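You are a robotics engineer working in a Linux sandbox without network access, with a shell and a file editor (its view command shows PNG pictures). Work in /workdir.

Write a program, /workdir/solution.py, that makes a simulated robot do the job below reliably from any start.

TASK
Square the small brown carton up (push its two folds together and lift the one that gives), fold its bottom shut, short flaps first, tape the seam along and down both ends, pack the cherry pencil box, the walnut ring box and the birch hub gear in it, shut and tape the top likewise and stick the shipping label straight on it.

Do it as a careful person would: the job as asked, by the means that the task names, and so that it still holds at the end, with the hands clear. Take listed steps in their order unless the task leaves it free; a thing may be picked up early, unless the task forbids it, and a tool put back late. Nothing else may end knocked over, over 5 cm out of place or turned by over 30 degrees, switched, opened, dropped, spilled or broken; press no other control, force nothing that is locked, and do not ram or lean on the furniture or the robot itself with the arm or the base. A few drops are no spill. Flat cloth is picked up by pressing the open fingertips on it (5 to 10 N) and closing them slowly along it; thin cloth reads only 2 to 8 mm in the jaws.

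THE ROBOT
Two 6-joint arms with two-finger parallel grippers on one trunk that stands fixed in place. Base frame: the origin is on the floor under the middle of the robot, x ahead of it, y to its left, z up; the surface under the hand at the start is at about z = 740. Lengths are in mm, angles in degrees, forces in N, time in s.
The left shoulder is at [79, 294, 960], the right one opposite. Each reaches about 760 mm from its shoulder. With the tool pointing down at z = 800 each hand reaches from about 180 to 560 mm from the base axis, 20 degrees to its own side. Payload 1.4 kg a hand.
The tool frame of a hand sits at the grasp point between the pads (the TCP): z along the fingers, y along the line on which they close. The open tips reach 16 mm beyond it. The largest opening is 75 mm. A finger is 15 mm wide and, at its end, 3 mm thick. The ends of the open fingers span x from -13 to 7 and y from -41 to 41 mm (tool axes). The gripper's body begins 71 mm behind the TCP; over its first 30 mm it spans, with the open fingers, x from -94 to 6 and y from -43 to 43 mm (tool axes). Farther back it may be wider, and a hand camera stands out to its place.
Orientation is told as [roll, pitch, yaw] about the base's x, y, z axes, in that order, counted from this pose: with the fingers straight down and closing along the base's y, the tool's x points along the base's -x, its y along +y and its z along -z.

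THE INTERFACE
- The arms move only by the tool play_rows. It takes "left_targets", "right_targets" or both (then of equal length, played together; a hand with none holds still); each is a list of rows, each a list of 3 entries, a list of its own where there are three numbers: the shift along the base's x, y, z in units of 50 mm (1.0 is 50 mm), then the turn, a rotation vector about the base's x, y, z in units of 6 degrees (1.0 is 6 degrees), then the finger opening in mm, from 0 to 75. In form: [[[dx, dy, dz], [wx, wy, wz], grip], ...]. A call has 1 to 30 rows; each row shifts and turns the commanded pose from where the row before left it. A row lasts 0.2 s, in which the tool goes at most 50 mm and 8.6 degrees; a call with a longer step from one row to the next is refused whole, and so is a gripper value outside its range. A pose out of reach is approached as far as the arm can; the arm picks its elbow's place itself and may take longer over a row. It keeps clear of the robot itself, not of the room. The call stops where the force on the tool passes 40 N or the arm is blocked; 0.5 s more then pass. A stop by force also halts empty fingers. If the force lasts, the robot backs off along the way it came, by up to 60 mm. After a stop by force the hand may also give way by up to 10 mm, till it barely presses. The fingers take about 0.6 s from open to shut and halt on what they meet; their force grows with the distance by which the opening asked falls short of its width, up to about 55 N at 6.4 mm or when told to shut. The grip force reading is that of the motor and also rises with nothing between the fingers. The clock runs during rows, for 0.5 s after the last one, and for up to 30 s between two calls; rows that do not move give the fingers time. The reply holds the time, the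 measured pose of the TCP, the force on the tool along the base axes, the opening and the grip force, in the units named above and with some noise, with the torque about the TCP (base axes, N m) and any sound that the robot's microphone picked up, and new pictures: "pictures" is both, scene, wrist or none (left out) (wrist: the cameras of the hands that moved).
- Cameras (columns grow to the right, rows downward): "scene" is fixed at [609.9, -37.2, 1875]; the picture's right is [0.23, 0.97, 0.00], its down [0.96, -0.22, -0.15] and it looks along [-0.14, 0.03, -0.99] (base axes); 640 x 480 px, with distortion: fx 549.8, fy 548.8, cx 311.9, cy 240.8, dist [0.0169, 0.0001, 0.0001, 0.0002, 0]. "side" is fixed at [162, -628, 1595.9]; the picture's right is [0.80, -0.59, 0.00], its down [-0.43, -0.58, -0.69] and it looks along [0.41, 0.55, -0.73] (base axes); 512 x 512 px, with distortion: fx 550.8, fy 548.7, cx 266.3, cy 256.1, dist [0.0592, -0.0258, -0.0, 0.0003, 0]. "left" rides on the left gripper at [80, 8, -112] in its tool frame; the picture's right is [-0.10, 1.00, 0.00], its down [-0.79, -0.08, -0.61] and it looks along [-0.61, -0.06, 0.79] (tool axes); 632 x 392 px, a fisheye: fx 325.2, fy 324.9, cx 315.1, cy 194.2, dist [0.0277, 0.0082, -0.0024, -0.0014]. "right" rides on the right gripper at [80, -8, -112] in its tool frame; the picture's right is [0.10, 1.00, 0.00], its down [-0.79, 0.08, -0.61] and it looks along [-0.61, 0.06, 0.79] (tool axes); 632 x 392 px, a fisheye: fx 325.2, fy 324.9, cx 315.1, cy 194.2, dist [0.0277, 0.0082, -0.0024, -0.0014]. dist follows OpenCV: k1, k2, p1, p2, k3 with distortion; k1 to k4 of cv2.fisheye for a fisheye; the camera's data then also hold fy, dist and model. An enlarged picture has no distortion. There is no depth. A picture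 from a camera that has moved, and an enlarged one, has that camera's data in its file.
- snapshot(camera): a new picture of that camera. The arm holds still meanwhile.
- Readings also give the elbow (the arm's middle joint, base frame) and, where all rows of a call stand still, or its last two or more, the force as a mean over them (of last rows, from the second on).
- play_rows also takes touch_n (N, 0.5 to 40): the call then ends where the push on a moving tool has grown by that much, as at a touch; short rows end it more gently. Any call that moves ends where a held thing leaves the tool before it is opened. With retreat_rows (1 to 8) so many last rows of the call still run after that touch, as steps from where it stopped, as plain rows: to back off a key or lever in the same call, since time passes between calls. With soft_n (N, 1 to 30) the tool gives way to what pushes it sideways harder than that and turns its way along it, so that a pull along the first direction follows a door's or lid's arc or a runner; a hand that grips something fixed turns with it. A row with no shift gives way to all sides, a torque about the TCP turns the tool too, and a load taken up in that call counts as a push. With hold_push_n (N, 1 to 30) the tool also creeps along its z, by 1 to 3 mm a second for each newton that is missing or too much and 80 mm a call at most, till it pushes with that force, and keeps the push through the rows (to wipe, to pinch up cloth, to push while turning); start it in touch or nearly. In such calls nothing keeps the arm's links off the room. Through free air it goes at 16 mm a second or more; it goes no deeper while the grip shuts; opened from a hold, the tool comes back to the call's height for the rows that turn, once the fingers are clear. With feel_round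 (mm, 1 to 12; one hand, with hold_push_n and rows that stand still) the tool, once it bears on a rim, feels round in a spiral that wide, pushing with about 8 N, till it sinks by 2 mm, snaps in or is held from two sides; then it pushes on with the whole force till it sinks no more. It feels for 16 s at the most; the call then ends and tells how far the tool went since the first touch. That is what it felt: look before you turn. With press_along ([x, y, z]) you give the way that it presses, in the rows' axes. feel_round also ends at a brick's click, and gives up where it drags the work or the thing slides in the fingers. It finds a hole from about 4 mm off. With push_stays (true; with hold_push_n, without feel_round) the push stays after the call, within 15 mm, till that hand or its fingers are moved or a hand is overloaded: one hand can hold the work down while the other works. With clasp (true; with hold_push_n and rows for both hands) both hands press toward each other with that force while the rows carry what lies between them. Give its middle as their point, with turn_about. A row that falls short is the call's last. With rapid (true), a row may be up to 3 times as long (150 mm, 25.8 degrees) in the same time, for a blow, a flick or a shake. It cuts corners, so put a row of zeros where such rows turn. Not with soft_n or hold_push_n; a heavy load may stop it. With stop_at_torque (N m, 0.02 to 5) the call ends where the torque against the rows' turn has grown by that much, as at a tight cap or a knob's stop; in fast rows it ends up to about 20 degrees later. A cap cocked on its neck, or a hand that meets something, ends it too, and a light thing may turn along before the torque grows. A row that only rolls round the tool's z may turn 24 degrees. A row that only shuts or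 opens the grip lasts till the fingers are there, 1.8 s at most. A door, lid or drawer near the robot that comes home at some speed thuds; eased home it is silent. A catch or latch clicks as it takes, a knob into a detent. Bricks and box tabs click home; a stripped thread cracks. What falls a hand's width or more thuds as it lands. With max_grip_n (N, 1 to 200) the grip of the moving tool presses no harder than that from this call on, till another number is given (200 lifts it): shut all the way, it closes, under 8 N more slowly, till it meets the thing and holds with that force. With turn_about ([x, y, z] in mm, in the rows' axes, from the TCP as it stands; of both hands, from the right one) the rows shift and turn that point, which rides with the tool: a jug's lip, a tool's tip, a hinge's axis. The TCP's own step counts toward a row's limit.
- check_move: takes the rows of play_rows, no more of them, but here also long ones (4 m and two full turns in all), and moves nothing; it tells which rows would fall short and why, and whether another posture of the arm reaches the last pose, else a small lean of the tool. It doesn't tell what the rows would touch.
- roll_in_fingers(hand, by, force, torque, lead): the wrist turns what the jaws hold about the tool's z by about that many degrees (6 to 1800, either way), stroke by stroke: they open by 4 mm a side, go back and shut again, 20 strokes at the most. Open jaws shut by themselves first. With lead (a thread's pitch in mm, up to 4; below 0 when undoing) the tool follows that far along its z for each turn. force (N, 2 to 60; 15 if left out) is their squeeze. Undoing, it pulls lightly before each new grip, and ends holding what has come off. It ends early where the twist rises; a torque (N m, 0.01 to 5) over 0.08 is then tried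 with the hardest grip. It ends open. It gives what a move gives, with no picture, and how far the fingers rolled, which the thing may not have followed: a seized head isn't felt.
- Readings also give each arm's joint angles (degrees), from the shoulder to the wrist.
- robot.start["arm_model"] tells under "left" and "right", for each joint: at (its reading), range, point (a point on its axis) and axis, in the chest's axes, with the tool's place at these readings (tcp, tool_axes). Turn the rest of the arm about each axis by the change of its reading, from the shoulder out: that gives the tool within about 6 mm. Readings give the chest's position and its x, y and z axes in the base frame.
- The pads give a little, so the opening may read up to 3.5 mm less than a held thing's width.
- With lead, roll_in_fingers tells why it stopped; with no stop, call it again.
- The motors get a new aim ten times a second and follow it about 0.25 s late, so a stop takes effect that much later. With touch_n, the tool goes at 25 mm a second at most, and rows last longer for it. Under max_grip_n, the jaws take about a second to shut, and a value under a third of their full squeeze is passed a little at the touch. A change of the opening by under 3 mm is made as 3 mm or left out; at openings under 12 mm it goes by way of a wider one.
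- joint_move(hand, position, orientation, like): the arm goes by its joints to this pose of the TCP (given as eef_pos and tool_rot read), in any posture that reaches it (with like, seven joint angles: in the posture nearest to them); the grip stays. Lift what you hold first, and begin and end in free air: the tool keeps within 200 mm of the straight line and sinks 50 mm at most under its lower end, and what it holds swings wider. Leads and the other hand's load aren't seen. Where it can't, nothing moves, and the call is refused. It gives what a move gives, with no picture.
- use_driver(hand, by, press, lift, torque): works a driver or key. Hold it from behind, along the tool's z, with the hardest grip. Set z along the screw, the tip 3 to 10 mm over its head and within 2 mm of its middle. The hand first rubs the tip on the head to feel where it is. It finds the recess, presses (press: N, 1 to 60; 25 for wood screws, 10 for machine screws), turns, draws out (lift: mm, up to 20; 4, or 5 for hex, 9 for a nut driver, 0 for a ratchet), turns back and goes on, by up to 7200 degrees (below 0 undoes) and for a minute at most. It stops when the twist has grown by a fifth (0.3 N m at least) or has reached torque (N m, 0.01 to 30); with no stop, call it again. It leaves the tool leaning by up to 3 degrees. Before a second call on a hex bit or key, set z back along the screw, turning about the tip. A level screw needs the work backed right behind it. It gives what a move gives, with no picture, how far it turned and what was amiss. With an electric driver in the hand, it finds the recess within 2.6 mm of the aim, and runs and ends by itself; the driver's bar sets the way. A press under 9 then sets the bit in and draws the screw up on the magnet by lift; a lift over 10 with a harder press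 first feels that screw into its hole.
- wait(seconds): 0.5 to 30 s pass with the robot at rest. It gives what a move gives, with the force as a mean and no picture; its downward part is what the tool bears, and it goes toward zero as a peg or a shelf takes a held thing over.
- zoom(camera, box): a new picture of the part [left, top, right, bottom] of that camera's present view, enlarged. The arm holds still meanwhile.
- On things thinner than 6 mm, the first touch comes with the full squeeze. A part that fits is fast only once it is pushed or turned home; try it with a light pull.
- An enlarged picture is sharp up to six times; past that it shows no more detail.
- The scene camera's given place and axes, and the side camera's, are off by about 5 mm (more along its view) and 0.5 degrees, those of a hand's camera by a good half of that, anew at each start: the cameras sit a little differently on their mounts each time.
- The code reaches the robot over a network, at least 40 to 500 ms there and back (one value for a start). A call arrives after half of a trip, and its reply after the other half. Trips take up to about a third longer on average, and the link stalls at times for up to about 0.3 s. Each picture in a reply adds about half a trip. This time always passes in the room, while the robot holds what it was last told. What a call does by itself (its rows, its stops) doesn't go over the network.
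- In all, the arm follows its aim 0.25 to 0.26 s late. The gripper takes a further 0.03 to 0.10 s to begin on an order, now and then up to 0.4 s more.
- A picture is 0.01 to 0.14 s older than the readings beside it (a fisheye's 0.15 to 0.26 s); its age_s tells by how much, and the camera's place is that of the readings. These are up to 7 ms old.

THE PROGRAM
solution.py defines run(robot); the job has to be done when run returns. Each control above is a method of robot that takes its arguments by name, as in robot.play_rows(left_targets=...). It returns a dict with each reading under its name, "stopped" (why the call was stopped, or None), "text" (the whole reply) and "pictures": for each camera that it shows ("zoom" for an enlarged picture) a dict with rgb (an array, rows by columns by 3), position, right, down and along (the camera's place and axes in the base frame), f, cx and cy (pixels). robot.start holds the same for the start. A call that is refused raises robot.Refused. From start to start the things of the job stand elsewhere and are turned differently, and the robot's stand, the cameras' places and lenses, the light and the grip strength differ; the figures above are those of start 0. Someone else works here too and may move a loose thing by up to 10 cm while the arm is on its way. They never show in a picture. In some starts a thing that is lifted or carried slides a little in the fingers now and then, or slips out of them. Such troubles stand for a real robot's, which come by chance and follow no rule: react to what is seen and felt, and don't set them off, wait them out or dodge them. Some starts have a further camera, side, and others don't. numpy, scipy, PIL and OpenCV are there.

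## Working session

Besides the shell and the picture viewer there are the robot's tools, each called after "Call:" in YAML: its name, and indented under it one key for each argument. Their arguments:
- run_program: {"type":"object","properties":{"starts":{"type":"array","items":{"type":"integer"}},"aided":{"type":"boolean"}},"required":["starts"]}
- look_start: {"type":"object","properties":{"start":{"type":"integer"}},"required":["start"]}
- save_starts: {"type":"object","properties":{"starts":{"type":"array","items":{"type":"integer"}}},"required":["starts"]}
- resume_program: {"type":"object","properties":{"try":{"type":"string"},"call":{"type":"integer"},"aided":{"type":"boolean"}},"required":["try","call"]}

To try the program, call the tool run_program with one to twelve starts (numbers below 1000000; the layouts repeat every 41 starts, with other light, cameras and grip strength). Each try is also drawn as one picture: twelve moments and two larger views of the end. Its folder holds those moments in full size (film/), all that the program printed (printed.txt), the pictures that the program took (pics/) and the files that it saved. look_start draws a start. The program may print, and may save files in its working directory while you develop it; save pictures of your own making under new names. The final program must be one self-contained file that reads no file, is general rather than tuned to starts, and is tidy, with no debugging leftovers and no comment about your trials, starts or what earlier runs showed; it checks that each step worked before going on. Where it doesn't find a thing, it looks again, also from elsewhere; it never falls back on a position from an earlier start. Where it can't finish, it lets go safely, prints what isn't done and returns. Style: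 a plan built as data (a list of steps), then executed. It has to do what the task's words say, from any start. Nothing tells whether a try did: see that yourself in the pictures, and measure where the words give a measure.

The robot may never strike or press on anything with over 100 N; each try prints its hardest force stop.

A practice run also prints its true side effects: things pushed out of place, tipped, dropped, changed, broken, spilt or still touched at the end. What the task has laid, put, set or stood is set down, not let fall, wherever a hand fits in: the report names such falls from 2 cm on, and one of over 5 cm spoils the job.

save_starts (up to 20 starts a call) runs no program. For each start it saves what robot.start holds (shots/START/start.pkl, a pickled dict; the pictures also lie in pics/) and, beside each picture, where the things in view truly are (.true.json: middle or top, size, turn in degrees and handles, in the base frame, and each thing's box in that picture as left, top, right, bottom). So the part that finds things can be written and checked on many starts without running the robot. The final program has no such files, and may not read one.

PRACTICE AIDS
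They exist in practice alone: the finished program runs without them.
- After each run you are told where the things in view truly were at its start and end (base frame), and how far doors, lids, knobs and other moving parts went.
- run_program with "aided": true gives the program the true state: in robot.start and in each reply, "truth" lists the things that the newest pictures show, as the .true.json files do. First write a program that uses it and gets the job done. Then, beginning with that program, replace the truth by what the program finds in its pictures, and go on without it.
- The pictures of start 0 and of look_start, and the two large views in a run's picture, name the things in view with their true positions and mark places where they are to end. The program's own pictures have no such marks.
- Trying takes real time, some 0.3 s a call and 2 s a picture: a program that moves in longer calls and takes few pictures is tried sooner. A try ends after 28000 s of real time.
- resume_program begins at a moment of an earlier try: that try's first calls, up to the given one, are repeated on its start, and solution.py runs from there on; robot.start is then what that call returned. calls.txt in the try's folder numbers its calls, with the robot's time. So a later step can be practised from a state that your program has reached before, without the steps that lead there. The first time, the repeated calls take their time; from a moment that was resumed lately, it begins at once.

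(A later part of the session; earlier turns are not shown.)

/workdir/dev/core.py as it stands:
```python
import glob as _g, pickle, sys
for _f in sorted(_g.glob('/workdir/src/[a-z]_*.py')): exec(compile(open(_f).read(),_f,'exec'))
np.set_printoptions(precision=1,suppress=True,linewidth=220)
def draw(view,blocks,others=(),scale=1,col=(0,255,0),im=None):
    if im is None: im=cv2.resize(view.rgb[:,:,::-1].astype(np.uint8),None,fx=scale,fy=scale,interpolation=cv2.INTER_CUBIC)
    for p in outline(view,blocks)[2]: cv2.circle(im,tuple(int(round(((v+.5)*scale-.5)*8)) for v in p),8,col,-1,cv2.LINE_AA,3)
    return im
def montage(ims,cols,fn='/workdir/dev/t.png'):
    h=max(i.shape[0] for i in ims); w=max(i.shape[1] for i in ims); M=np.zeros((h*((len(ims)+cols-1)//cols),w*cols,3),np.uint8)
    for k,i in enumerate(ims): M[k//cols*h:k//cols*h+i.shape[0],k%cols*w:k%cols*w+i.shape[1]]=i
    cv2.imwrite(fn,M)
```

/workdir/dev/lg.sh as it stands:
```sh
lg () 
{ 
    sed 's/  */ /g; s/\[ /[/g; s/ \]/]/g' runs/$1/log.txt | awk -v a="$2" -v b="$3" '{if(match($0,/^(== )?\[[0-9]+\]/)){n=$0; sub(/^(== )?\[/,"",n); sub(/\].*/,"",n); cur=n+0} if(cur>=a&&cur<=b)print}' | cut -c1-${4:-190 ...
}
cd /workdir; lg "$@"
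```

```bash
cd /workdir; cat src/e_job.py src/d_box.py src/d_things.py
```

```text
# ----------------------------------------------------------------------------- the workplace

PARKED = vec(-10, -25, 110, 55, 90, 0)
WORK_YAW = -39.0                                        # the carton's heading at which both arms reach all they must


def together(*poses):
    """Waypoints by hand, from a row of poses of both hands."""
    return {hand: [pose[hand] for pose in poses] for hand in poses[0]}


def backed(at, by, grip=None):
    """The same pose, drawn back along the fingers."""
    return At(at.p - by * at.R[:, 2], at.R, at.grip if grip is None else grip, STILL)


def raised(at, by, grip=None):
    return At(at.p + by * Z, at.R, at.grip if grip is None else grip, STILL)


def distinct(places, apart=12):
    return [place for k, place in enumerate(places) if all(norm(place - other) > apart for other in places[:k])]


class Job:
    """The robot and what it knows of the things on the table."""

    def __init__(self, rig):
        self.rig, self.eyes, self.arms = rig, rig.eyes, rig.arms
        self.move, self.left, self.right = rig.move, rig.left, rig.right
        self.table = self.box = self.opening_place = self.spot = self.setting = self.label = self.held = None
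        self.places, self.taken, self.packed, self.attempt = {}, {}, [], 0

    def things(self, *without):
        return [block for thing, place in self.places.items() if thing not in without for block in thing.blocks(place)]

    def loose(self, *without):
        return self.things(*without) + (self.box.plates() if self.box else [])

    def walls(self):
        return [] if self.table is None else set_down(WALLS, *self.table)

    def blocks(self, *without):
        return self.loose(*without) + self.walls()

    def room(self, balls, places):
        """How far these balls, laid at each of the places, are from the things that must stay where they are."""
        return np.min([block.gap(laid(balls, places)) for block in self.things(*ITEMS)], 0)

    def margin(self, points):
        """How far inside the table's edges these points lie."""
        top = TABLE_TOP.model(self.table)[0]
        return (top.half - np.abs((points - top.c) @ top.axes))[..., :2].min(-1)

    def ease(self, hand, poses, opening, blocks):
        """How much the arm has to spare in these poses, in its joints and all round; below 0 they will not do."""
        q = np.array([self.arms[hand].joints(at) for at in poses])
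        if leeway(q).min() < -3:
            return leeway(q).min() - 50
        balls = arm_balls(hand, q, opening)
        room = [block.gap(balls).min() for block in blocks] + [(balls[:, 4:, 2] - balls[:, 4:, 3]).min() - TABLE + 8]
        return min(leeway(q).min() - 9, gap_to_trunk(balls).min() - 15, 2 * min(room) - 10)

    def go(self, **goals):
        for hand, goal in goals.items():
            self.rig.travel(hand, goal, self.blocks())

    def park(self, *hands):
        self.go(**{hand: PARKED for hand in hands if norm(self.arms[hand].q - PARKED) > 10})

    def look_from_elsewhere(self, hand, target, sights, **options):
        q, sight = self.eyes.vantage(hand, target, self.blocks(), sights, **options)
        self.go(**{hand: q})
        sights.append(sight)
        return self.eyes.look(hand)

    def fit_box(self, views, states=({},), **spread):
        """Fits the carton's outline, in one of these states; the numbers named may be about so far from what is believed."""
        loose = dict.fromkeys(NUMBERS[4:], 1.5) if self.box.shear > 5 else {}
        spread = {'x': 12, 'y': 12, 'yaw': 5, **loose, **spread}

        def model(numbers):
            return self.box.but(**dict(zip(spread, numbers))).plates()

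        guess = np.array([self.box[name] for name in spread])
        turned = [guess + a * (np.arange(len(guess)) == 2) for a in (0, -8, 8, -16, 16, -26, 26)]
        views = [view.without(self.things(PLACARD)) for view in views]
        places = distinct([guess] + [search([self.eyes.updated(view)], model, turned, grid(120, 8))[1] for view in views[:2]])
        guesses = [[state.get(name, value) for name, value in zip(spread, place)] for place in places for state in states]
        found = self.eyes.locate(views, model, guesses, list(spread.values()))
        if found is not None:
            self.box = self.box.but(**dict(zip(spread, found)))
        return found is not None

    def fit_thing(self, views, thing, least=0.55):
        place = self.places[thing]
        turned = [place + (0, 0, a) for a in np.linspace(-45, 45, 13) if abs(a) <= thing.period / 2]
        views = [view.without(self.loose(thing, PLACARD)) for view in views]
        guesses = [place] + [search([self.eyes.updated(view)], thing.model, turned, grid(130, 5), thing.kind, 5)[1] for view in views]
        found = self.eyes.locate(views, thing.model, distinct(guesses, 6), (10, 10, 6), least, kind=thing.kind)
        if found is not None:
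            self.places[thing] = found
        return found is not None

    def seek(self, name, fits, middle, size, hands, free):
        """Looks from above and from these hands until the views fit; the free hands may move for a better look."""
        views, sights = [self.eyes.look(around=middle, size=size)] + [self.eyes.look(hand) for hand in hands], []
        for hand in (*free, *free, None):
            if fits(views):
                return
            if hand:
                views = [self.look_from_elsewhere(hand, middle, sights), self.eyes.look(around=middle, size=size)]
        raise Fault(f'the {name} is not to be seen')

    def find(self, thing, *hands, free=()):
        middle = thing.model(self.places[thing])[0].c
        self.seek(thing.name, lambda views: self.fit_thing(views, thing), middle, thing.span + 240, hands, free)
        return self.places[thing]

    def find_box(self, *hands, free=(), **spread):
        self.seek('carton', lambda views: self.fit_box(views, **spread), self.box.middle, 520, hands, free)
        return self.box

    def approach(self, poses, **spread):
        """Brings hands to their poses at the carton and looks from there; goes again if it is not where it was."""
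        for _ in range(3):
            goals = poses(self.box)
            self.go(**goals)
            again = poses(self.find_box(*goals, **spread))
            if all(norm(again[hand].p - goals[hand].p) < 30 for hand in goals):
                return self.box
        raise Fault('the carton does not stay where it is')

    def study_box(self, hands=HANDS, looks=2, **spread):
        """Looks at the carton from several sides, which also tells where the hands truly are."""
        views, sights = [self.eyes.look(around=self.box.middle, size=520)], []
        for hand in hands:
            for _ in range(looks):
                views.append(self.look_from_elsewhere(hand, self.box.middle, sights))
            self.park(hand)
        if not self.fit_box(views, **spread):
            self.find_box(free=hands, **spread)
        return self.box


# ----------------------------------------------------------------------------- picking and putting

class Hold:
    """A hand's hold on a thing: the fingertips and the tool axes, in the thing's own axes."""

    def __init__(self, hand, thing, tip, R, width=None, worth=25):
        self.hand, self.thing, self.tip, self.R, self.worth = hand, thing, vec(*tip), R, worth
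        self.width = width or thing.width
        self.opening = min(75, self.width + 30)

    def at(self, place, up=0, back=0, grip=None):
        axes = turn(place[2] * Z)
        return backed(At(vec(place[0], place[1], TABLE + up) + axes @ self.tip, axes @ self.R), back, grip)

    def in_hand(self, points):
        return (points - self.tip) @ self.R + TIP

    def slipped(self, shift, spin):
        """This hold after the thing has slid in the fingers, and turned about their pads."""
        pads, back = self.tip - 18 * self.R[:, 2], turn(-spin)
        return Hold(self.hand, self.thing, pads + back @ (self.tip - pads - shift), back @ self.R, self.width)

    def cargo(self):
        return np.c_[self.in_hand(self.thing.balls[:, :3]), self.thing.balls[:, 3]]

    def ease(self, job, place, blocks):
        return job.ease(self.hand, [self.at(place, *offset) for offset in ((0, 0), (25, 70))], self.opening, blocks)


def easiest(job, holds):
    """Of these holds on a thing, the easiest and the thing's place as it counts for that hold; None if none will do."""
    thing, blocks = holds[0].thing, job.blocks(holds[0].thing)
    ways = [(hold, job.places[thing] + (0, 0, a)) for hold in holds for a in range(0, 360, thing.period)]
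    ease = [min(hold.ease(job, place, blocks), hold.worth) for hold, place in ways]
    return ways[np.argmax(ease)] if max(ease) >= 0 else None


def with_room(job, thing, place):
    """A place near this one from which the thing can be lifted straight up."""
    shifts = np.array([shift for shift in grid(30, 5) if norm(shift) <= 30])
    balls = np.concatenate([thing.cover(place + shifts) + (0, 0, up, 0) for up in (0, 25, 50)], -2)
    room = np.min([block.gap(balls) for block in job.things(thing)], 0)
    return place + shifts[np.argmax(np.minimum(room, 14) - 0.2 * norm(shifts))]


def holds_it(job, hold):
    return -5 < job.arms[hold.hand].width - hold.width < 4


def check_hold(job, hold):
    if not holds_it(job, hold):
        raise Fault(f'the {hold.thing.name} is not in the fingers')


def reach_for(job, hold):
    """Brings the open fingers round a thing, looking on the way; false if it is not where it was."""
    hand, thing = hold.hand, hold.thing
    job.go(**{hand: hold.at(job.places[thing], 25, 70, hold.opening)})
    for speed, offsets in ((15, [(25, 40), (25, 10)]), (8, [(0, 0)])):
        before, q = job.places[thing], job.arms[hand].q
        place = job.find(thing, hand, free=[hand])
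        if norm(hold.at(place).p - hold.at(before).p) > 20 or abs(place[2] - before[2]) > 20:
            return False
        if norm(job.arms[hand].q - q) > 15:
            job.go(**{hand: hold.at(place, 25, 70)})
            job.move(15, **{hand: hold.at(place, 25, 10)})
        job.move(speed, **{hand: [hold.at(place, *offset) for offset in offsets]})
        job.rig.settle(hand, within=2.5)
    return True


def grasp(job, *holds):
    """Shuts the fingers on a thing that lies on the table, by one of these holds."""
    thing = holds[0].thing
    for _ in range(6):
        if not (way := easiest(job, holds)):
            raise Fault(f'the {thing.name} is out of reach')
        hold, job.places[thing] = way
        if not reach_for(job, hold):
            continue
        hand, arm = hold.hand, job.arms[hold.hand]
        job.move(rows=5, **{hand: At(grip=0)})
        job.rig.show('grip', [hand])
        if holds_it(job, hold):
            job.held, arm.load, arm.cargo = hold, (thing.weight, hold.in_hand(thing.middle)), hold.cargo()
            job.taken.setdefault(thing, []).append(job.places.pop(thing))
            return hold
        job.move(rows=3, **{hand: At(grip=hold.opening)})
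        job.move(20, **{hand: hold.at(job.places[thing], 25, 70)})
    raise Fault(f'the {thing.name} could not be taken')


def lift(job, hold):
    place = with_room(job, hold.thing, job.taken[hold.thing][-1])
    job.move(15, **{hold.hand: [hold.at(place, 5), hold.at(place, 30), hold.at(place, 50, 60)]})
    check_hold(job, hold)
    return hold


def pick(job, *holds):
    return lift(job, grasp(job, *holds))


def release(job, hold, by):
    arm = job.arms[hold.hand]
    check_hold(job, hold)
    job.held = arm.load = arm.cargo = None
    job.move(rows=2, **{hold.hand: At(push=-1 * Z)})
    job.move(rows=4, **{hold.hand: At(grip=min(75, hold.width + by), push=STILL)})


def put(job, hold, place):
    """Sets what is held down on the table."""
    hand = hold.hand
    job.arms[hand].point = TIP
    job.go(**{hand: hold.at(place, 50, 60)})
    job.move(15, **{hand: [hold.at(place, 30), hold.at(place, 15)]})
    job.move(5, **{hand: hold.at(place)})
    release(job, hold, 30)
    job.move(20, **{hand: hold.at(place, 25, 70)})
    job.places[hold.thing] = np.array(place, float)

# ----------------------------------------------------------------------------- the carton

LENGTH, WIDTH, HEIGHT, FLAP, BOARD = 220.0, 150.0, 101.0, 76.0, 3.0
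STEP = 4.0                                              # the short flaps hinge so far below the long ones
LYING, ON_FLAPS, UPRIGHT = 'lying', 'on its flaps', 'upright'
NEAR, FAR = 'near', 'far'
NUMBERS = 'x', 'y', 'yaw', 'shear', LEFT, RIGHT, NEAR, FAR


class Box:
    """The carton: its place, its heading from the left end to the right, the angle at its near left
    corner, and how far each flap on the rim is folded. Lying, its rim faces the robot."""

    def __init__(self, numbers, stance):
        self.numbers, self.stance = np.array(numbers, float), stance
        x, y, self.yaw, self.shear = self.numbers[:4]
        self.u, self.w, self.up = heading(self.yaw), heading(self.yaw + 90), Z
        if stance == LYING:
            self.w, self.up = Z, -self.w
            self.middle = vec(x, y, TABLE + BOARD + WIDTH / 2 * sin(self.shear))
        else:
            self.middle = vec(x, y, TABLE + HEIGHT / 2 + (FLAP if stance == ON_FLAPS else BOARD))
        self.s = cos(self.shear) * self.u + sin(self.shear) * self.w

    def __getitem__(self, name):
        return self.numbers[NUMBERS.index(name)]

    def but(self, stance=None, **changes):
        return Box([changes.get(name, self[name]) for name in NUMBERS], stance or self.stance)

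    def at(self, along=0, across=0, up=0):
        """A point measured from the middle of the rim."""
        return self.middle + along * self.u + across * self.w + (up + HEIGHT / 2) * self.up

    def crease(self, flap):
        """The middle of a flap's crease, the direction of the crease, and the way inward."""
        sign = 1 if flap in (LEFT, NEAR) else -1
        if flap in HANDS:
            inward = sign * np.cross(self.s, self.up)
            return self.at(-sign * LENGTH / 2, 0, -STEP) - BOARD / 2 * inward, self.s, inward
        return self.at() - sign * (WIDTH * self.s + BOARD * self.w) / 2, self.u, sign * self.w

    def plates(self):
        plates, lower = [], 0 if self.stance == UPRIGHT else FLAP
        for flap in NUMBERS[4:]:
            hinge, along, inward = self.crease(flap)
            length, height = (WIDTH, HEIGHT - 2 * STEP) if flap in HANDS else (LENGTH, HEIGHT)
            folded = cos(self[flap]) * self.up + sin(self[flap]) * inward
            for way, size in ((-self.up, (length + 2, BOARD, height + lower)), (folded, (length - 2, BOARD, FLAP))):
                plates.append(Block(hinge + size[2] / 2 * way, size, np.c_[along, np.cross(way, along), way]))
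        return plates

    def bulk(self):
        """One block round it all."""
        axes = np.c_[self.u, self.w, self.up]
        points = np.vstack([plate.corners() for plate in self.plates()]) @ axes
        return Block(axes @ (points.max(0) + points.min(0)) / 2, np.ptp(points, axis=0), axes)


def flat_box(x, y, yaw):
    return Box((x, y, yaw, 2, 0, 0, 0, 0), LYING)

# ----------------------------------------------------------------------------- the other things

class Thing:
    """Something that lies on the table at a place (x, y, yaw). All else is given in its own axes: the blocks
    whose outline shows in a kind of image, the blocks and balls that cover it, and how wide it is in the jaws."""

    def __init__(self, name, kind, shape, bulk=None, balls=None, width=0, weight=0, middle=(0, 0, 0), period=360, sketch=None):
        self.name, self.kind, self.shape, self.bulk, self.balls = name, kind, shape, bulk or shape, np.array(balls)
        self.width, self.weight, self.middle, self.period = width, weight, vec(*middle), period
        self.sketch = sketch or shape
        self.span = 2 * max(norm(block.c[:2]) + norm(block.half[:2]) for block in self.shape)

    def model(self, place):
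        return set_down(self.shape, *place)

    def rough(self, place):
        return set_down(self.sketch, *place)

    def blocks(self, place):
        return set_down(self.bulk, *place)

    def cover(self, place):
        return laid(self.balls, place)


def laid(balls, places):
    places = np.asarray(places, float)
    return placed(balls, places * LEVEL + TABLE * Z, turn(places[..., 2:] * Z))


def standing(x, y, size):
    return Block((x, y, size[2] / 2), size)


GUN = Thing('tape gun', redness, [Block((-89, -17.5, 29), (127, 21, 30)), *drum((36, 8.5, 54), 37.5, 1)],
            [standing(-89, -17.5, (128, 22, 46)), *drum((36, 8.5, 29), 54, 58, n=4), standing(122, -36, (64, 54, 58))],
            [(x, -17.5, 29, 19) for x in (-137, -110, -80, -50)] + [(141.5, -50.5, z, 13) for z in (14, 31, 48)]
            + [(36 + 30 * cos(a), 8.5 + 30 * sin(a), 31, 28) for a in range(0, 360, 60)] + [(110, -25, 22, 22)],
            width=22, weight=3.8, middle=(25, 0, 30))
PENCIL_BOX = Thing('pencil box', warmth, [standing(0, 0, (150, 48, 34))],
                   balls=[(x, 0, 17, 29) for x in range(-54, 55, 27)], width=48, weight=1, middle=(0, 0, 17), period=180)
RING_BOX = Thing('ring box', warmth, [standing(0, 0, (52, 52, 40))],
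                 balls=[(0, 0, 20, 38)], width=52, weight=0.5, middle=(0, 0, 20), period=90)
GEAR = Thing('hub gear', faint_warmth, [Block((0, 0, 6), (54, 4.5, 12), turn(a * Z)) for a in range(0, 180, 30)]
             + drum((0, 0, 6), 19, 12, n=4) + drum((0, 0, 14), 12.5, 28, n=4), drum((0, 0, 14), 28, 28, n=4),
             balls=[(0, 0, 10, 29)], width=53, weight=0.2, middle=(0, 0, 8), period=30, sketch=drum((0, 0, 8), 24, 16, n=3))
LABEL = Thing('label', paleness, [Block((0, 0, 75), (114, 76, 0.4))], [standing(28, 0, (120, 122, 74)), standing(-44, 0, (28, 76, 76))])
FLAT_CARTON = Thing('carton', warmth, [standing(0, 0, (373, 253, 8))], period=180,
                    balls=[(182.5 * x / 6, 122.5 * y / 4, 4, 4) for x in range(-6, 7) for y in range(-4, 5) if abs(x) == 6 or abs(y) == 4])
PLACARD = Thing('placard', lightness, [Block((-21, 0, 130), (1, 421, 300), turn(30 * Y))],
                [Block((x, 0, 130), (4, 424, 304), turn(lean * Y)) for x, lean in ((-21, 30), (76, -10))] + [standing(3, 0, (198, 424, 10))])
TABLE_TOP = Thing('table', coolness, [Block((0, 0, 0), (700, 1200, 0.2))])
WALLS = [standing(0, 700, (3000, 200, 1500)), standing(450, 0, (200, 3000, 1500))]
ITEMS = PENCIL_BOX, RING_BOX, GEAR
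```

```bash
cd /workdir; cat dev/l2.sh; cat dev/fv.py | head -30; cat dev/harness.py; bash dev/l2.sh 097_start46 755 790 260
```

```text
#!/bin/bash
cd /workdir; r=$(ls runs | sort | tail -1); bash dev/lg.sh ${1:-$r} ${2:-0} ${3:-9999} ${4:-150} | sed 's/er=\[[^]]*\]//; s/q=\[.*//; s/\b[a-z]*f=-*0 //g'
# view the pictures of a logged fit: fv.py run call [call..]
exec(open('/workdir/dev/core.py').read())
import os,re
src=open('/workdir/dev/harness.py').read(); exec(src[src.index('THINGS ='):src.index('class DevRig')])
def loadfit(run,n):
    for k in 'ft':
        fn=f'/workdir/runs/{run}/{k}{n:03d}.pkl'
        if os.path.exists(fn): break
    d=_dec(pickle.load(open(fn,'rb'))); vs=[]
    for v in d['views']:
        x=object.__new__(View); x.__dict__.update(v); x.rgb=x.rgb.astype(np.float32); vs.append(x)
    d['views']=vs; return d
ALL={t.name:t for t in (*ITEMS,LABEL,GUN,FLAT_CARTON)}
if __name__=='__main__':
    ims=[]
    for n in map(int,sys.argv[2:]):
        d=loadfit(sys.argv[1],n); blocks=d['box'].plates() if 'box' in d else ALL[d['thing']].model(d['place'])
        for v in d['views']:
            im=draw(v,blocks); im[v.hidden>0]=(im[v.hidden>0]*(1,1,.7)+(0,0,60)).astype(np.uint8); cv2.putText(im,str(n),(5,25),0,.8,(0,255,255),2); ims.append(cv2.resize(im,None,fx=.8,fy=.8,interpolation=cv2.INTER_AREA))
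    montage(ims,min(3,len(ims)) if len(ims)!=4 else 2)
# ---- dev harness
import pickle, json, traceback, sys
np.set_printoptions(precision=1, suppress=True, linewidth=220, formatter={"float_kind": lambda v: f"{v:.1f}".replace(".0", "")})
_log = open('log.txt', 'a') if __name__ == '<run_path>' else None
_print = print
def print(*a): _print(*a, file=_log, flush=True)
def dproject(c, P):
    d = P - c['position']; return np.stack([c['cx'] + c['f'] * (d @ c['right']) / (d @ c['along']), c['cy'] + c['f'] * (d @ c['down']) / (d @ c['along'])], -1)
THINGS = {t.name: t for t in (*ITEMS, LABEL, GUN, PLACARD, FLAT_CARTON)}
def _enc(o):
    if isinstance(o, Thing): return '@' + o.name
    if type(o).__module__ in ('<run_path>', '__main__', __name__) and hasattr(o, '__dict__') and not callable(o): return ('__obj__', type(o).__name__, _enc(o.__dict__))
    if isinstance(o, dict): return {_enc(k): _enc(v) for k, v in o.items()}
    if isinstance(o, list): return [_enc(v) for v in o]
    return o
def _dec(o):
    if isinstance(o, str) and o[:1] == '@': return THINGS[o[1:]]
    if isinstance(o, tuple) and len(o) == 3 and isinstance(o[0], str) and o[0] == '__obj__':
        x = object.__new__(globals()[o[1]]); x.__dict__.update(_dec(o[2])); return x
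    if isinstance(o, dict): return {_dec(k): _dec(v) for k, v in o.items()}
    if isinstance(o, list): return [_dec(v) for v in o]
    return o
def load_states(run):
    import os
    if os.path.exists(f'/workdir/runs/{run}/states.pkl'): return pickle.load(open(f'/workdir/runs/{run}/states.pkl', 'rb'))
    st = {}
    with open(f'/workdir/runs/{run}/states.log', 'rb') as f:
        while f.peek(1): st.update(pickle.load(f))
    return st
class DevRig(Rig):
    def __init__(s, robot, resume=None):
        if resume: robot.start['pictures'] = load_states(resume[0]).get(-2) or pickle.load(open(f'/workdir/shots/{resume[0].split("start")[1]}/start.pkl', 'rb'))['pictures']
        for h in HANDS:
            for k, v in (('_tool_rot', [0, 0, 0]), ('_eef_pos', [400, 300 * SIDE[h], 900]), ('_width', 0), ('_contact_force', [0, 0, 0])): robot.start.setdefault(h + k, v)
        Rig.__init__(s, robot); s.n = 0; s.mem = {}; s.states = {}; s.written = set()
        if resume:
            st = load_states(resume[0]); s.states = {k: v for k, v in st.items() if k <= resume[1]}
            d = _dec(pickle.loads(st[resume[1]])); s.arms, s.mem, s.n = d['arms'], d['mem'], resume[1]; s.left, s.right = s.arms[LEFT], s.arms[RIGHT]; s.dcams = st[-1]; s.eyes.scene_error, s.eyes.doubt = d['eyes']; [a.__dict__.setdefault('trim', np.zeros(6)) for a in s.arms.values()]
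        else: s.states[-2] = {'scene': robot.start['pictures']['scene']}; s.dcams = s.states[-1] = {k: {**robot.start['pictures'][k], 'rgb': robot.start['pictures'][k]['rgb'].shape} for k in ('scene', 'side') if k in robot.start['pictures']}
    def keep(s):
        if hasattr(s, 'job'): s.mem['job'] = {k: v for k, v in s.job.__dict__.items() if k not in ('rig', 'eyes', 'arms', 'move', 'left', 'right')}
        s.states[s.n] = pickle.dumps(_enc(dict(arms=s.arms, mem=s.mem, eyes=(s.eyes.scene_error, s.eyes.doubt))))
        with open('states.log', 'ab') as f: pickle.dump({k: v for k, v in s.states.items() if k == s.n or k not in s.written}, f); s.written = set(s.states)
    def call(s, control, **a):
        r = Rig.call(s, control, **a); s.n += 1
        if control == 'play_rows':
            x = [l for l in r['text'].splitlines() if not l.startswith(('clock', 'left_', 'right_', 'chest')) and 'joints allow' not in l and 'stops so far' not in l and 'picture' not in l]
            if x or r['stopped']: print(f'   [{s.n}] >>', str(x)[:170])
        s.keep(); return r
    def show(s, tag='', hands=HANDS):
        if not getattr(s, 'verbose', False): return
        t = f"[{s.n}] {tag} t={s.reply.get('clock')}"
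        for h in hands:
            a = s.arms[h]; t += f"\n    {h[0]} p={a.now.p} e={a.now.p-a.goal.p} er={turn_of(a.now.R@a.goal.R.T)} F={a.force} w={a.width} q={np.round(a.q).astype(int)}"
        print(t); s.keep()
    def dsave(s, name, p):
        cv2.imwrite(f'v{s.n:03d}_{name}.png', p['rgb'][:, :, ::-1])
        pickle.dump(dict(cam={k: v for k, v in p.items() if k != 'rgb'}, truth=s.reply.get('truth'), arms=_enc(s.arms)), open(f'v{s.n:03d}_{name}.pkl', 'wb'))
    def dlook(s, cam, P, size, name):
        if cam in HANDS: s.dsave(name, s.call('snapshot', camera=cam)['pictures'][cam]); return
        if cam not in s.dcams: cam = 'scene'
        c = s.dcams[cam]; u = dproject(c, np.asarray(P, float)); h, w = c['rgb'][:2]
        k = size / 2 * c['f'] / norm(P - np.array(c['position'])); kx = k * w / h
        s.dsave(name, s.call('zoom', camera=cam, box=[int(b) for b in (max(0, u[0] - kx), max(0, u[1] - k), min(w, u[0] + kx), min(h, u[1] + k))])['pictures']['zoom'])
    def oracle(s, **paths):
        import re
        rows = {}
        for h, path in paths.items():
            a = copy.copy(s.arms[h]); last = a.sent; rows[h + '_targets'] = []
            for at in path:
                p, R = a.command(At(grip=0, push=STILL).after(a.goal).after(a.goal) if at is None else at.after(a.goal)); rows[h + '_targets'].append([((p - last[0]) / 50).tolist(), (turn_of(R @ last[1].T) / 6).tolist(), float(a.grip)]); last = p, R
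        if 'DRY' in globals(): return ''
        t = s.robot.check_move(**rows)['text']; m = re.findall(r'(\w)\w+ hand would fall short: row (\d+).*?: (.*?); short by ([\d.]+)', t)
        return ' '.join(f'{h}{k}{"A" if "other arm" in w else "B" if "body" in w else "J"}' for h, k, w, d in m) or ('ok' if 'every row' in t else t[:60])
    def truth(s):
        t = s.reply.get('truth') or []
        if isinstance(t, dict): t = t['things']
        return {x['name'].replace('small brown carton ', ''): x for x in t}
    def carton(s):
        T = s.truth(); o = ''
        if 'small brown carton' in T:
            x = T['small brown carton']; o += f"C {x['centre']} yaw {x['yaw']} tilt {x['tilt']} "
        o += ' '.join(f"{''.join(w[0] for w in k.split())}={x['now']:.0f}" for k, x in sorted(T.items(), key=lambda kv: kv[0].split()[1:]+kv[0].split()[:1]) if 'now' in x)
        print('   ', o)
    def seen(s):
        if 'DRY' in globals(): return
        s.call('snapshot', camera='scene'); s.carton()
    def gunlog(s, view, model, n, shown, on):
        print(f'[{s.n}] gun in hand', n, shown, on, [(x['tilt'], x['yaw']) for k, x in s.truth().items() if 'tape gun' in k])
        im = np.ascontiguousarray(view.rgb[:, :, ::-1].astype(np.uint8)); cv2.imwrite(f'g{s.n:03d}_raw.png', im)
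        for p in outline(view, model(n))[2]: cv2.circle(im, tuple(int(round(c * 8)) for c in p), 9, (0, 255, 0), -1, cv2.LINE_AA, 3)
        cv2.imwrite(f'g{s.n:03d}.png', im); pickle.dump(_enc(dict(view=dict(view.__dict__, rgb=view.rgb.astype(np.uint8), images={}), arms=s.arms)), open(f'g{s.n:03d}.pkl', 'wb'))
    def ringlog(s, view, px, hand):
        im = np.ascontiguousarray(view.rgb[:, :, ::-1].astype(np.uint8)); cv2.imwrite(f'r{s.n:03d}_raw.png', im)
        for p, ok in zip(px[1], view.shows(px[1])): cv2.circle(im, tuple(int(round(c * 8)) for c in np.clip(p, -999, 999)), 12, (0, 255, 0) if ok else (0, 0, 255), -1, cv2.LINE_AA, 3)
        cv2.imwrite(f'r{s.n:03d}.png', im); pickle.dump(_enc(dict(view=dict(view.__dict__, rgb=view.rgb.astype(np.uint8), images={}), px=px, hand=hand)), open(f'r{s.n:03d}.pkl', 'wb'))
    def sketch(s, views, blocks, name, others=()):
        for k, v in enumerate(views):
            v = s.eyes.updated(v); im = np.ascontiguousarray(v.rgb[:, :, ::-1].astype(np.uint8))
            for p in outline(v, blocks)[2]: cv2.circle(im, tuple(int(round(c * 8)) for c in p), 9, (0, 255, 0), -1, cv2.LINE_AA, 3)
            cv2.imwrite(f'v{s.n:03d}_{name}{k}.png', im)
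class DevJob(Job):
    def __init__(s, robot, resume=None):
        rig = DevRig(robot, resume); Job.__init__(s, rig); s.sk = True
        s.__dict__.update(rig.mem.get('job', {})); rig.job = s
    def fit_box(s, views, **spread):
        if 'DRY' in globals(): return True
        pickle.dump(_enc(dict(views=[dict(v.__dict__, rgb=v.rgb.astype(np.uint8), images={}) for v in views], box=s.box, spread=spread, arms=s.arms, eyes=(s.eyes.scene_error, s.eyes.doubt), truth=s.rig.truth())), open(f'f{s.rig.n:03d}.pkl', 'wb'))
        b0 = s.box; e0 = {h: a.now.p for h, a in s.arms.items()}; ok = Job.fit_box(s, views, **spread); z, cov, cnt = s.eyes.last
        T = s.rig.truth(); x = T.get('small brown carton'); t = ''
        if x:
            f = s.box.crease(NEAR)[0] - 50.5 * s.box.up
            if s.box.stance == UPRIGHT: f = s.box.crease(FAR)[0] - 50.5 * Z
            t = f"err {f - x['centre']} {wrap(s.box.yaw - x['yaw'], 180):.1f}"
        print(f"[{s.rig.n}] fit {ok} {s.box.numbers} d={(s.box.numbers - b0.numbers)[:4]} cnt={cnt.tolist()} |s|={norm(z[len(spread) + 3:]):.1f} {t}"); s.rig.carton()
        if s.sk: s.rig.sketch(views, s.box.plates(), 'fit')
        s.rig.keep(); return ok
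    def hung(job, n):
        job.rig.call('snapshot', camera='scene'); T = job.rig.truth(); c = T.get('small brown carton'); l, r = job.left.now.p, job.right.now.p
        t = ''
        if c:
            w = heading(c['yaw'] % 180 - 90); d = np.array(c['centre']) - (l + r) / 2; d = vec(d @ w, d[2])
            n_ = min((vec(s * sin(c['tilt']), cos(c['tilt'])) for s in (1, -1)), key=lambda m: abs(abs(d @ m) - 77) + abs(abs(d @ vec(m[1], -m[0])) - 40) / 2)
            t = f"d={d} tilt {c['tilt']} across {abs(d @ n_) - 77:.0f} from bottom {53.5 + abs(d @ vec(n_[1], -n_[0])):.0f} flaps {T.get('left top flap', {}).get('now')} {T.get('right top flap', {}).get('now')}"
        print(f'[{job.rig.n}]', n, t, f'span {norm(l - r):.0f} z {l[2]:.0f} {r[2]:.0f} F', job.left.force, job.right.force); job.rig.keep()
    def where(job, n): job.rig.rest(); box=job.box; A=np.c_[box.u,box.w,Z]; print(f'[{job.rig.n}]',n,(job.right.now.p-box.at())@A,'er',turn_of(job.right.now.R@job.right.goal.R.T)@A,'F',job.right.force@A); job.rig.keep()
    def see(job, n, al=90, up=-10): job.where(n); job.rig.dlook('side', job.box.at(al,0,up), 260, n)
    def fit_thing(s, views, thing, *a):
        if 'DRY' in globals(): return True
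        pickle.dump(_enc(dict(views=[dict(v.__dict__, rgb=v.rgb.astype(np.uint8), images={}) for v in views], place=s.places[thing], thing=thing.name, arms=s.arms, eyes=(s.eyes.scene_error, s.eyes.doubt), truth=s.rig.truth())), open(f't{s.rig.n:03d}.pkl', 'wb'))
        p0 = s.places[thing]; ok = Job.fit_thing(s, views, thing, *a); z, cov, cnt = s.eyes.last; p = s.places[thing]
        t = [f"true {x['centre']} {x['yaw']}" for k, x in s.rig.truth().items() if thing.name in k and 'feeder' not in k]
        print(f"[{s.rig.n}] {thing.name} {ok} {p} d={p - p0} cnt={cnt.tolist()} |s|={norm(z[3:]):.1f}", *t)
        if s.sk: s.rig.sketch(views, thing.model(p), 'fit')
        s.rig.keep(); return ok
if 'DRY' in globals(): Eyes.look = lambda s, *a, **k: None; Rig.rest = lambda s: None; tape_is_up = lambda *a: 0; gun_in_fingers = lambda job, guess, spread: guess + (0, 0, 0, globals().get('SLIP', 0) * (spread[3] > 1))
def run(robot):
    try: exp(robot)
    except Exception: print(traceback.format_exc()[-1200:])
def drive(robot, resume=None, first=None, last=None, verbose=True):
    j = DevJob(robot, resume); j.rig.verbose = verbose; j.sk = False
    if first is None: first = getattr(j, 'step', 0)
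    for k, step in list(enumerate(PLAN))[first:last]:
        j.step = k; j.rig.keep(); print(f'== [{j.rig.n}] {k} {step.text} t={j.rig.reply.get("clock")}')
        if not carry_out(j, step): print('== GAVE UP'); break
    else: j.step = k + 1; j.rig.keep(); print(f'== [{j.rig.n}] END t={j.rig.reply.get("clock")}')
    return j
def which(robot, *cands):
    import re
    t = robot.start.get('clock')
    if t is None: t = float(re.search(r'clock:? *([\d.]+)', robot.start['text']).group(1))
    def at(c): return float([l for l in open(f'/workdir/runs/{c[0]}/calls.txt') if l.split()[0] == str(c[1])][0].split()[1])
    return min(cands, key=lambda c: abs(at(c) - t))
def step_of(text, k=0): return [i for i, s in enumerate(PLAN) if text in s.text][k]
[755] fit True [430.2 -49.4 -38.7 92 89.9 90 89.1 88.8] d=[0 -0 -0 0] cnt=[[189, 176]] |s|=0.2 err [-0.1 -1.1 1.5] 0.3
 C [476.0, 13.0, 792.0] yaw -39.0 tilt 90 bbf=90 btf=90 ftf=90 ltf=90 rtf=90 bw=92 lw=88 rw=88
[759] label True [507.8 -379.6 23.4] d=[-0.6 0.4 0.3] cnt=[[66, 64], [57, 57]] |s|=0.8 true [509.0, -378.0, 815.0] -66.0
[769] label True [507.8 -379.7 23.5] d=[0 -0.1 0.1] cnt=[[66, 64], [74, 74]] |s|=2.0 true [509.0, -378.0, 815.0] -66.0
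 [774] >> ['stopped in row 3 (right hand): the force on the tool passed its limit at 40 N (the readings are from after the stop); the commanded pose is now the measured one']
Could not take the label off the feeder: the move was cut short: stopped in row 3 (right hand): the force on the tool passed its limit at 40 N (the readings are from after the stop); the commanded pose is now the measured one.
[789] fit True [430.1 -49.3 -38.7 92.2 86.8 84.4 79.9 87.1] d=[-0 0.1 -0.1 0.2] cnt=[[197, 186], [142, 122], [172, 160]] |s|=1.2 err [-0.3 -0.9 1.5] 0.3
 C [476.0, 13.0, 792.0] yaw -39.0 tilt 90 bbf=90 btf=90 ftf=90 ltf=90 rtf=90 bw=92 lw=88 rw=88
```

```bash
cd /workdir; sed -n '768,778p' runs/097_start46/calls.txt | cut -c1-600; for s in 44 46 51 55 61 69 72 77; do echo == $s; grep -n -A3 "\] label t=" runs/097_start$s/log.txt | cut -c1-220 | head -3; done; ls runs/097_start46/ | head -80 | tr '\n' ' '
```

```text
768 1179.2 s zoom
769 1179.4 s snapshot
770 1183.2 s play_rows
771 1184.5 s wait
772 1185.3 s play_rows
773 1186.5 s wait
774 1187.6 s play_rows
775 1188.8 s play_rows
776 1189.9 s play_rows
777 1191.5 s play_rows
778 1192.7 s play_rows
== 44
357:[781] label t=1402.1
358-    r p=[517.9 -354.1 953.5] e=[1.5 1.6 8.5] er=[0.2 -1.5 0.1] F=[0.7 -0.7 -2.6] w=0.3 q=[  1  10 117   8  97 -74]
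359-    C [477.0, 10.0, 792.0] yaw -40.0 tilt 90 bbf=90 rbf=90 btf=90 ftf=90 ltf=91 rtf=90 bw=92 rw=88
== 46
== 51
415:[769] label t=1288.8
416-    r p=[603.3 -349.3 946.9] e=[1.7 0.1 1.9] er=[-0 -0.6 -0.1] F=[-0.6 0.9 -3] w=0.0 q=[ -12   20  114   -6   57 -106]
417-    C [483.0, -11.0, 792.0] yaw -41.0 tilt 90 bbf=90 fbf=90 btf=90 ftf=90 ltf=90 rtf=90 bw=88 rw=92
== 55
342:[706] label t=1101.6
343-    r p=[658.6 -472.3 946.7] e=[1 2.4 1.7] er=[0.1 -0.6 0.2] F=[-0.2 0.6 -2.8] w=0.3 q=[-13  40  72  22  87 -83]
344-    C [486.0, 8.0, 792.0] yaw -39.0 tilt 90 ltf=90 rtf=90 lw=89 rw=89
== 61
338:[688] label t=1276.5
339-    r p=[471.9 -384.5 947.4] e=[2.6 -0.1 2.4] er=[0.1 -0.4 0.1] F=[0.5 -0.1 -2.5] w=0.2 q=[  0   3 117  28 130  89]
340-    C [488.0, 8.0, 792.0] yaw -41.0 tilt 90 bbf=90 rbf=90 btf=90 ftf=90 ltf=92 rtf=90 bw=91 rw=89
== 69
352:[742] label t=1167.3
353-    r p=[524 -479.3 947.9] e=[4.1 -2.5 2.9] er=[-0.5 -0.7 -0.2] F=[-0.7 -0.3 -3.2] w=0.3 q=[-17  14 112   5 113  70]
354-    C [481.0, 8.0, 792.0] yaw -40.0 tilt 90 rbf=90 btf=90 ltf=90 rtf=90 bw=92 lw=88 rw=88
== 72
360:[758] label t=1153.6
361-    r p=[493.1 -326.9 949.4] e=[5.5 0.3 4.4] er=[-0.4 -1.3 -0.4] F=[-0.6 0.4 -2.6] w=0.2 q=[  6   5 117  21 125  80]
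362-    C [488.0, 13.0, 792.0] yaw -41.0 tilt 90 bbf=90 rbf=90 btf=90 ftf=90 ltf=90 rtf=90 bw=91 rw=89
== 77
384:[776] label t=1277.5
385-    r p=[679.6 -470.7 945.8] e=[1.6 -2.8 0.8] er=[0 -0.2 -0.3] F=[-0.9 -0.3 -3.1] w=0.3 q=[-15  38  81   5 102  65]
386-    C [474.0, -13.0, 792.0] yaw -43.0 tilt 90 rbf=90 ltf=90 rtf=90 lw=88 rw=88
calls.txt f061.pkl f126.pkl f138.pkl f144.pkl f149.pkl f163.pkl f168.pkl f181.pkl f187.pkl f196.pkl f201.pkl f215.pkl f219.pkl f256.pkl f267.pkl f278.pkl f284.pkl f288.pkl f292.pkl f296.pkl f308.pkl f319.pkl f406.pkl f412.pkl f433.pkl f457.pkl f475.pkl f512.pkl f556.pkl f582.pkl f586.pkl f596.pkl f602.pkl f613.pkl f624.pkl f630.pkl f642.pkl f653.pkl f734.pkl f755.pkl f789.pkl f791.pkl f808.pkl f810.pkl film film.png g339.pkl g339.png g339_raw.png g343.pkl g343.png g343_raw.png g673.pkl g673.png g673_raw.png g677.pkl g677.png g677_raw.png log.txt pics printed.txt solution.py states.log t023.pkl t024.pkl t041.pkl t042.pkl t043.pkl t044.pkl t045.pkl t046.pkl t065.pkl t069.pkl t083.pkl t091.pkl t105.pkl t109.pkl t233.pkl t239.pkl 
```

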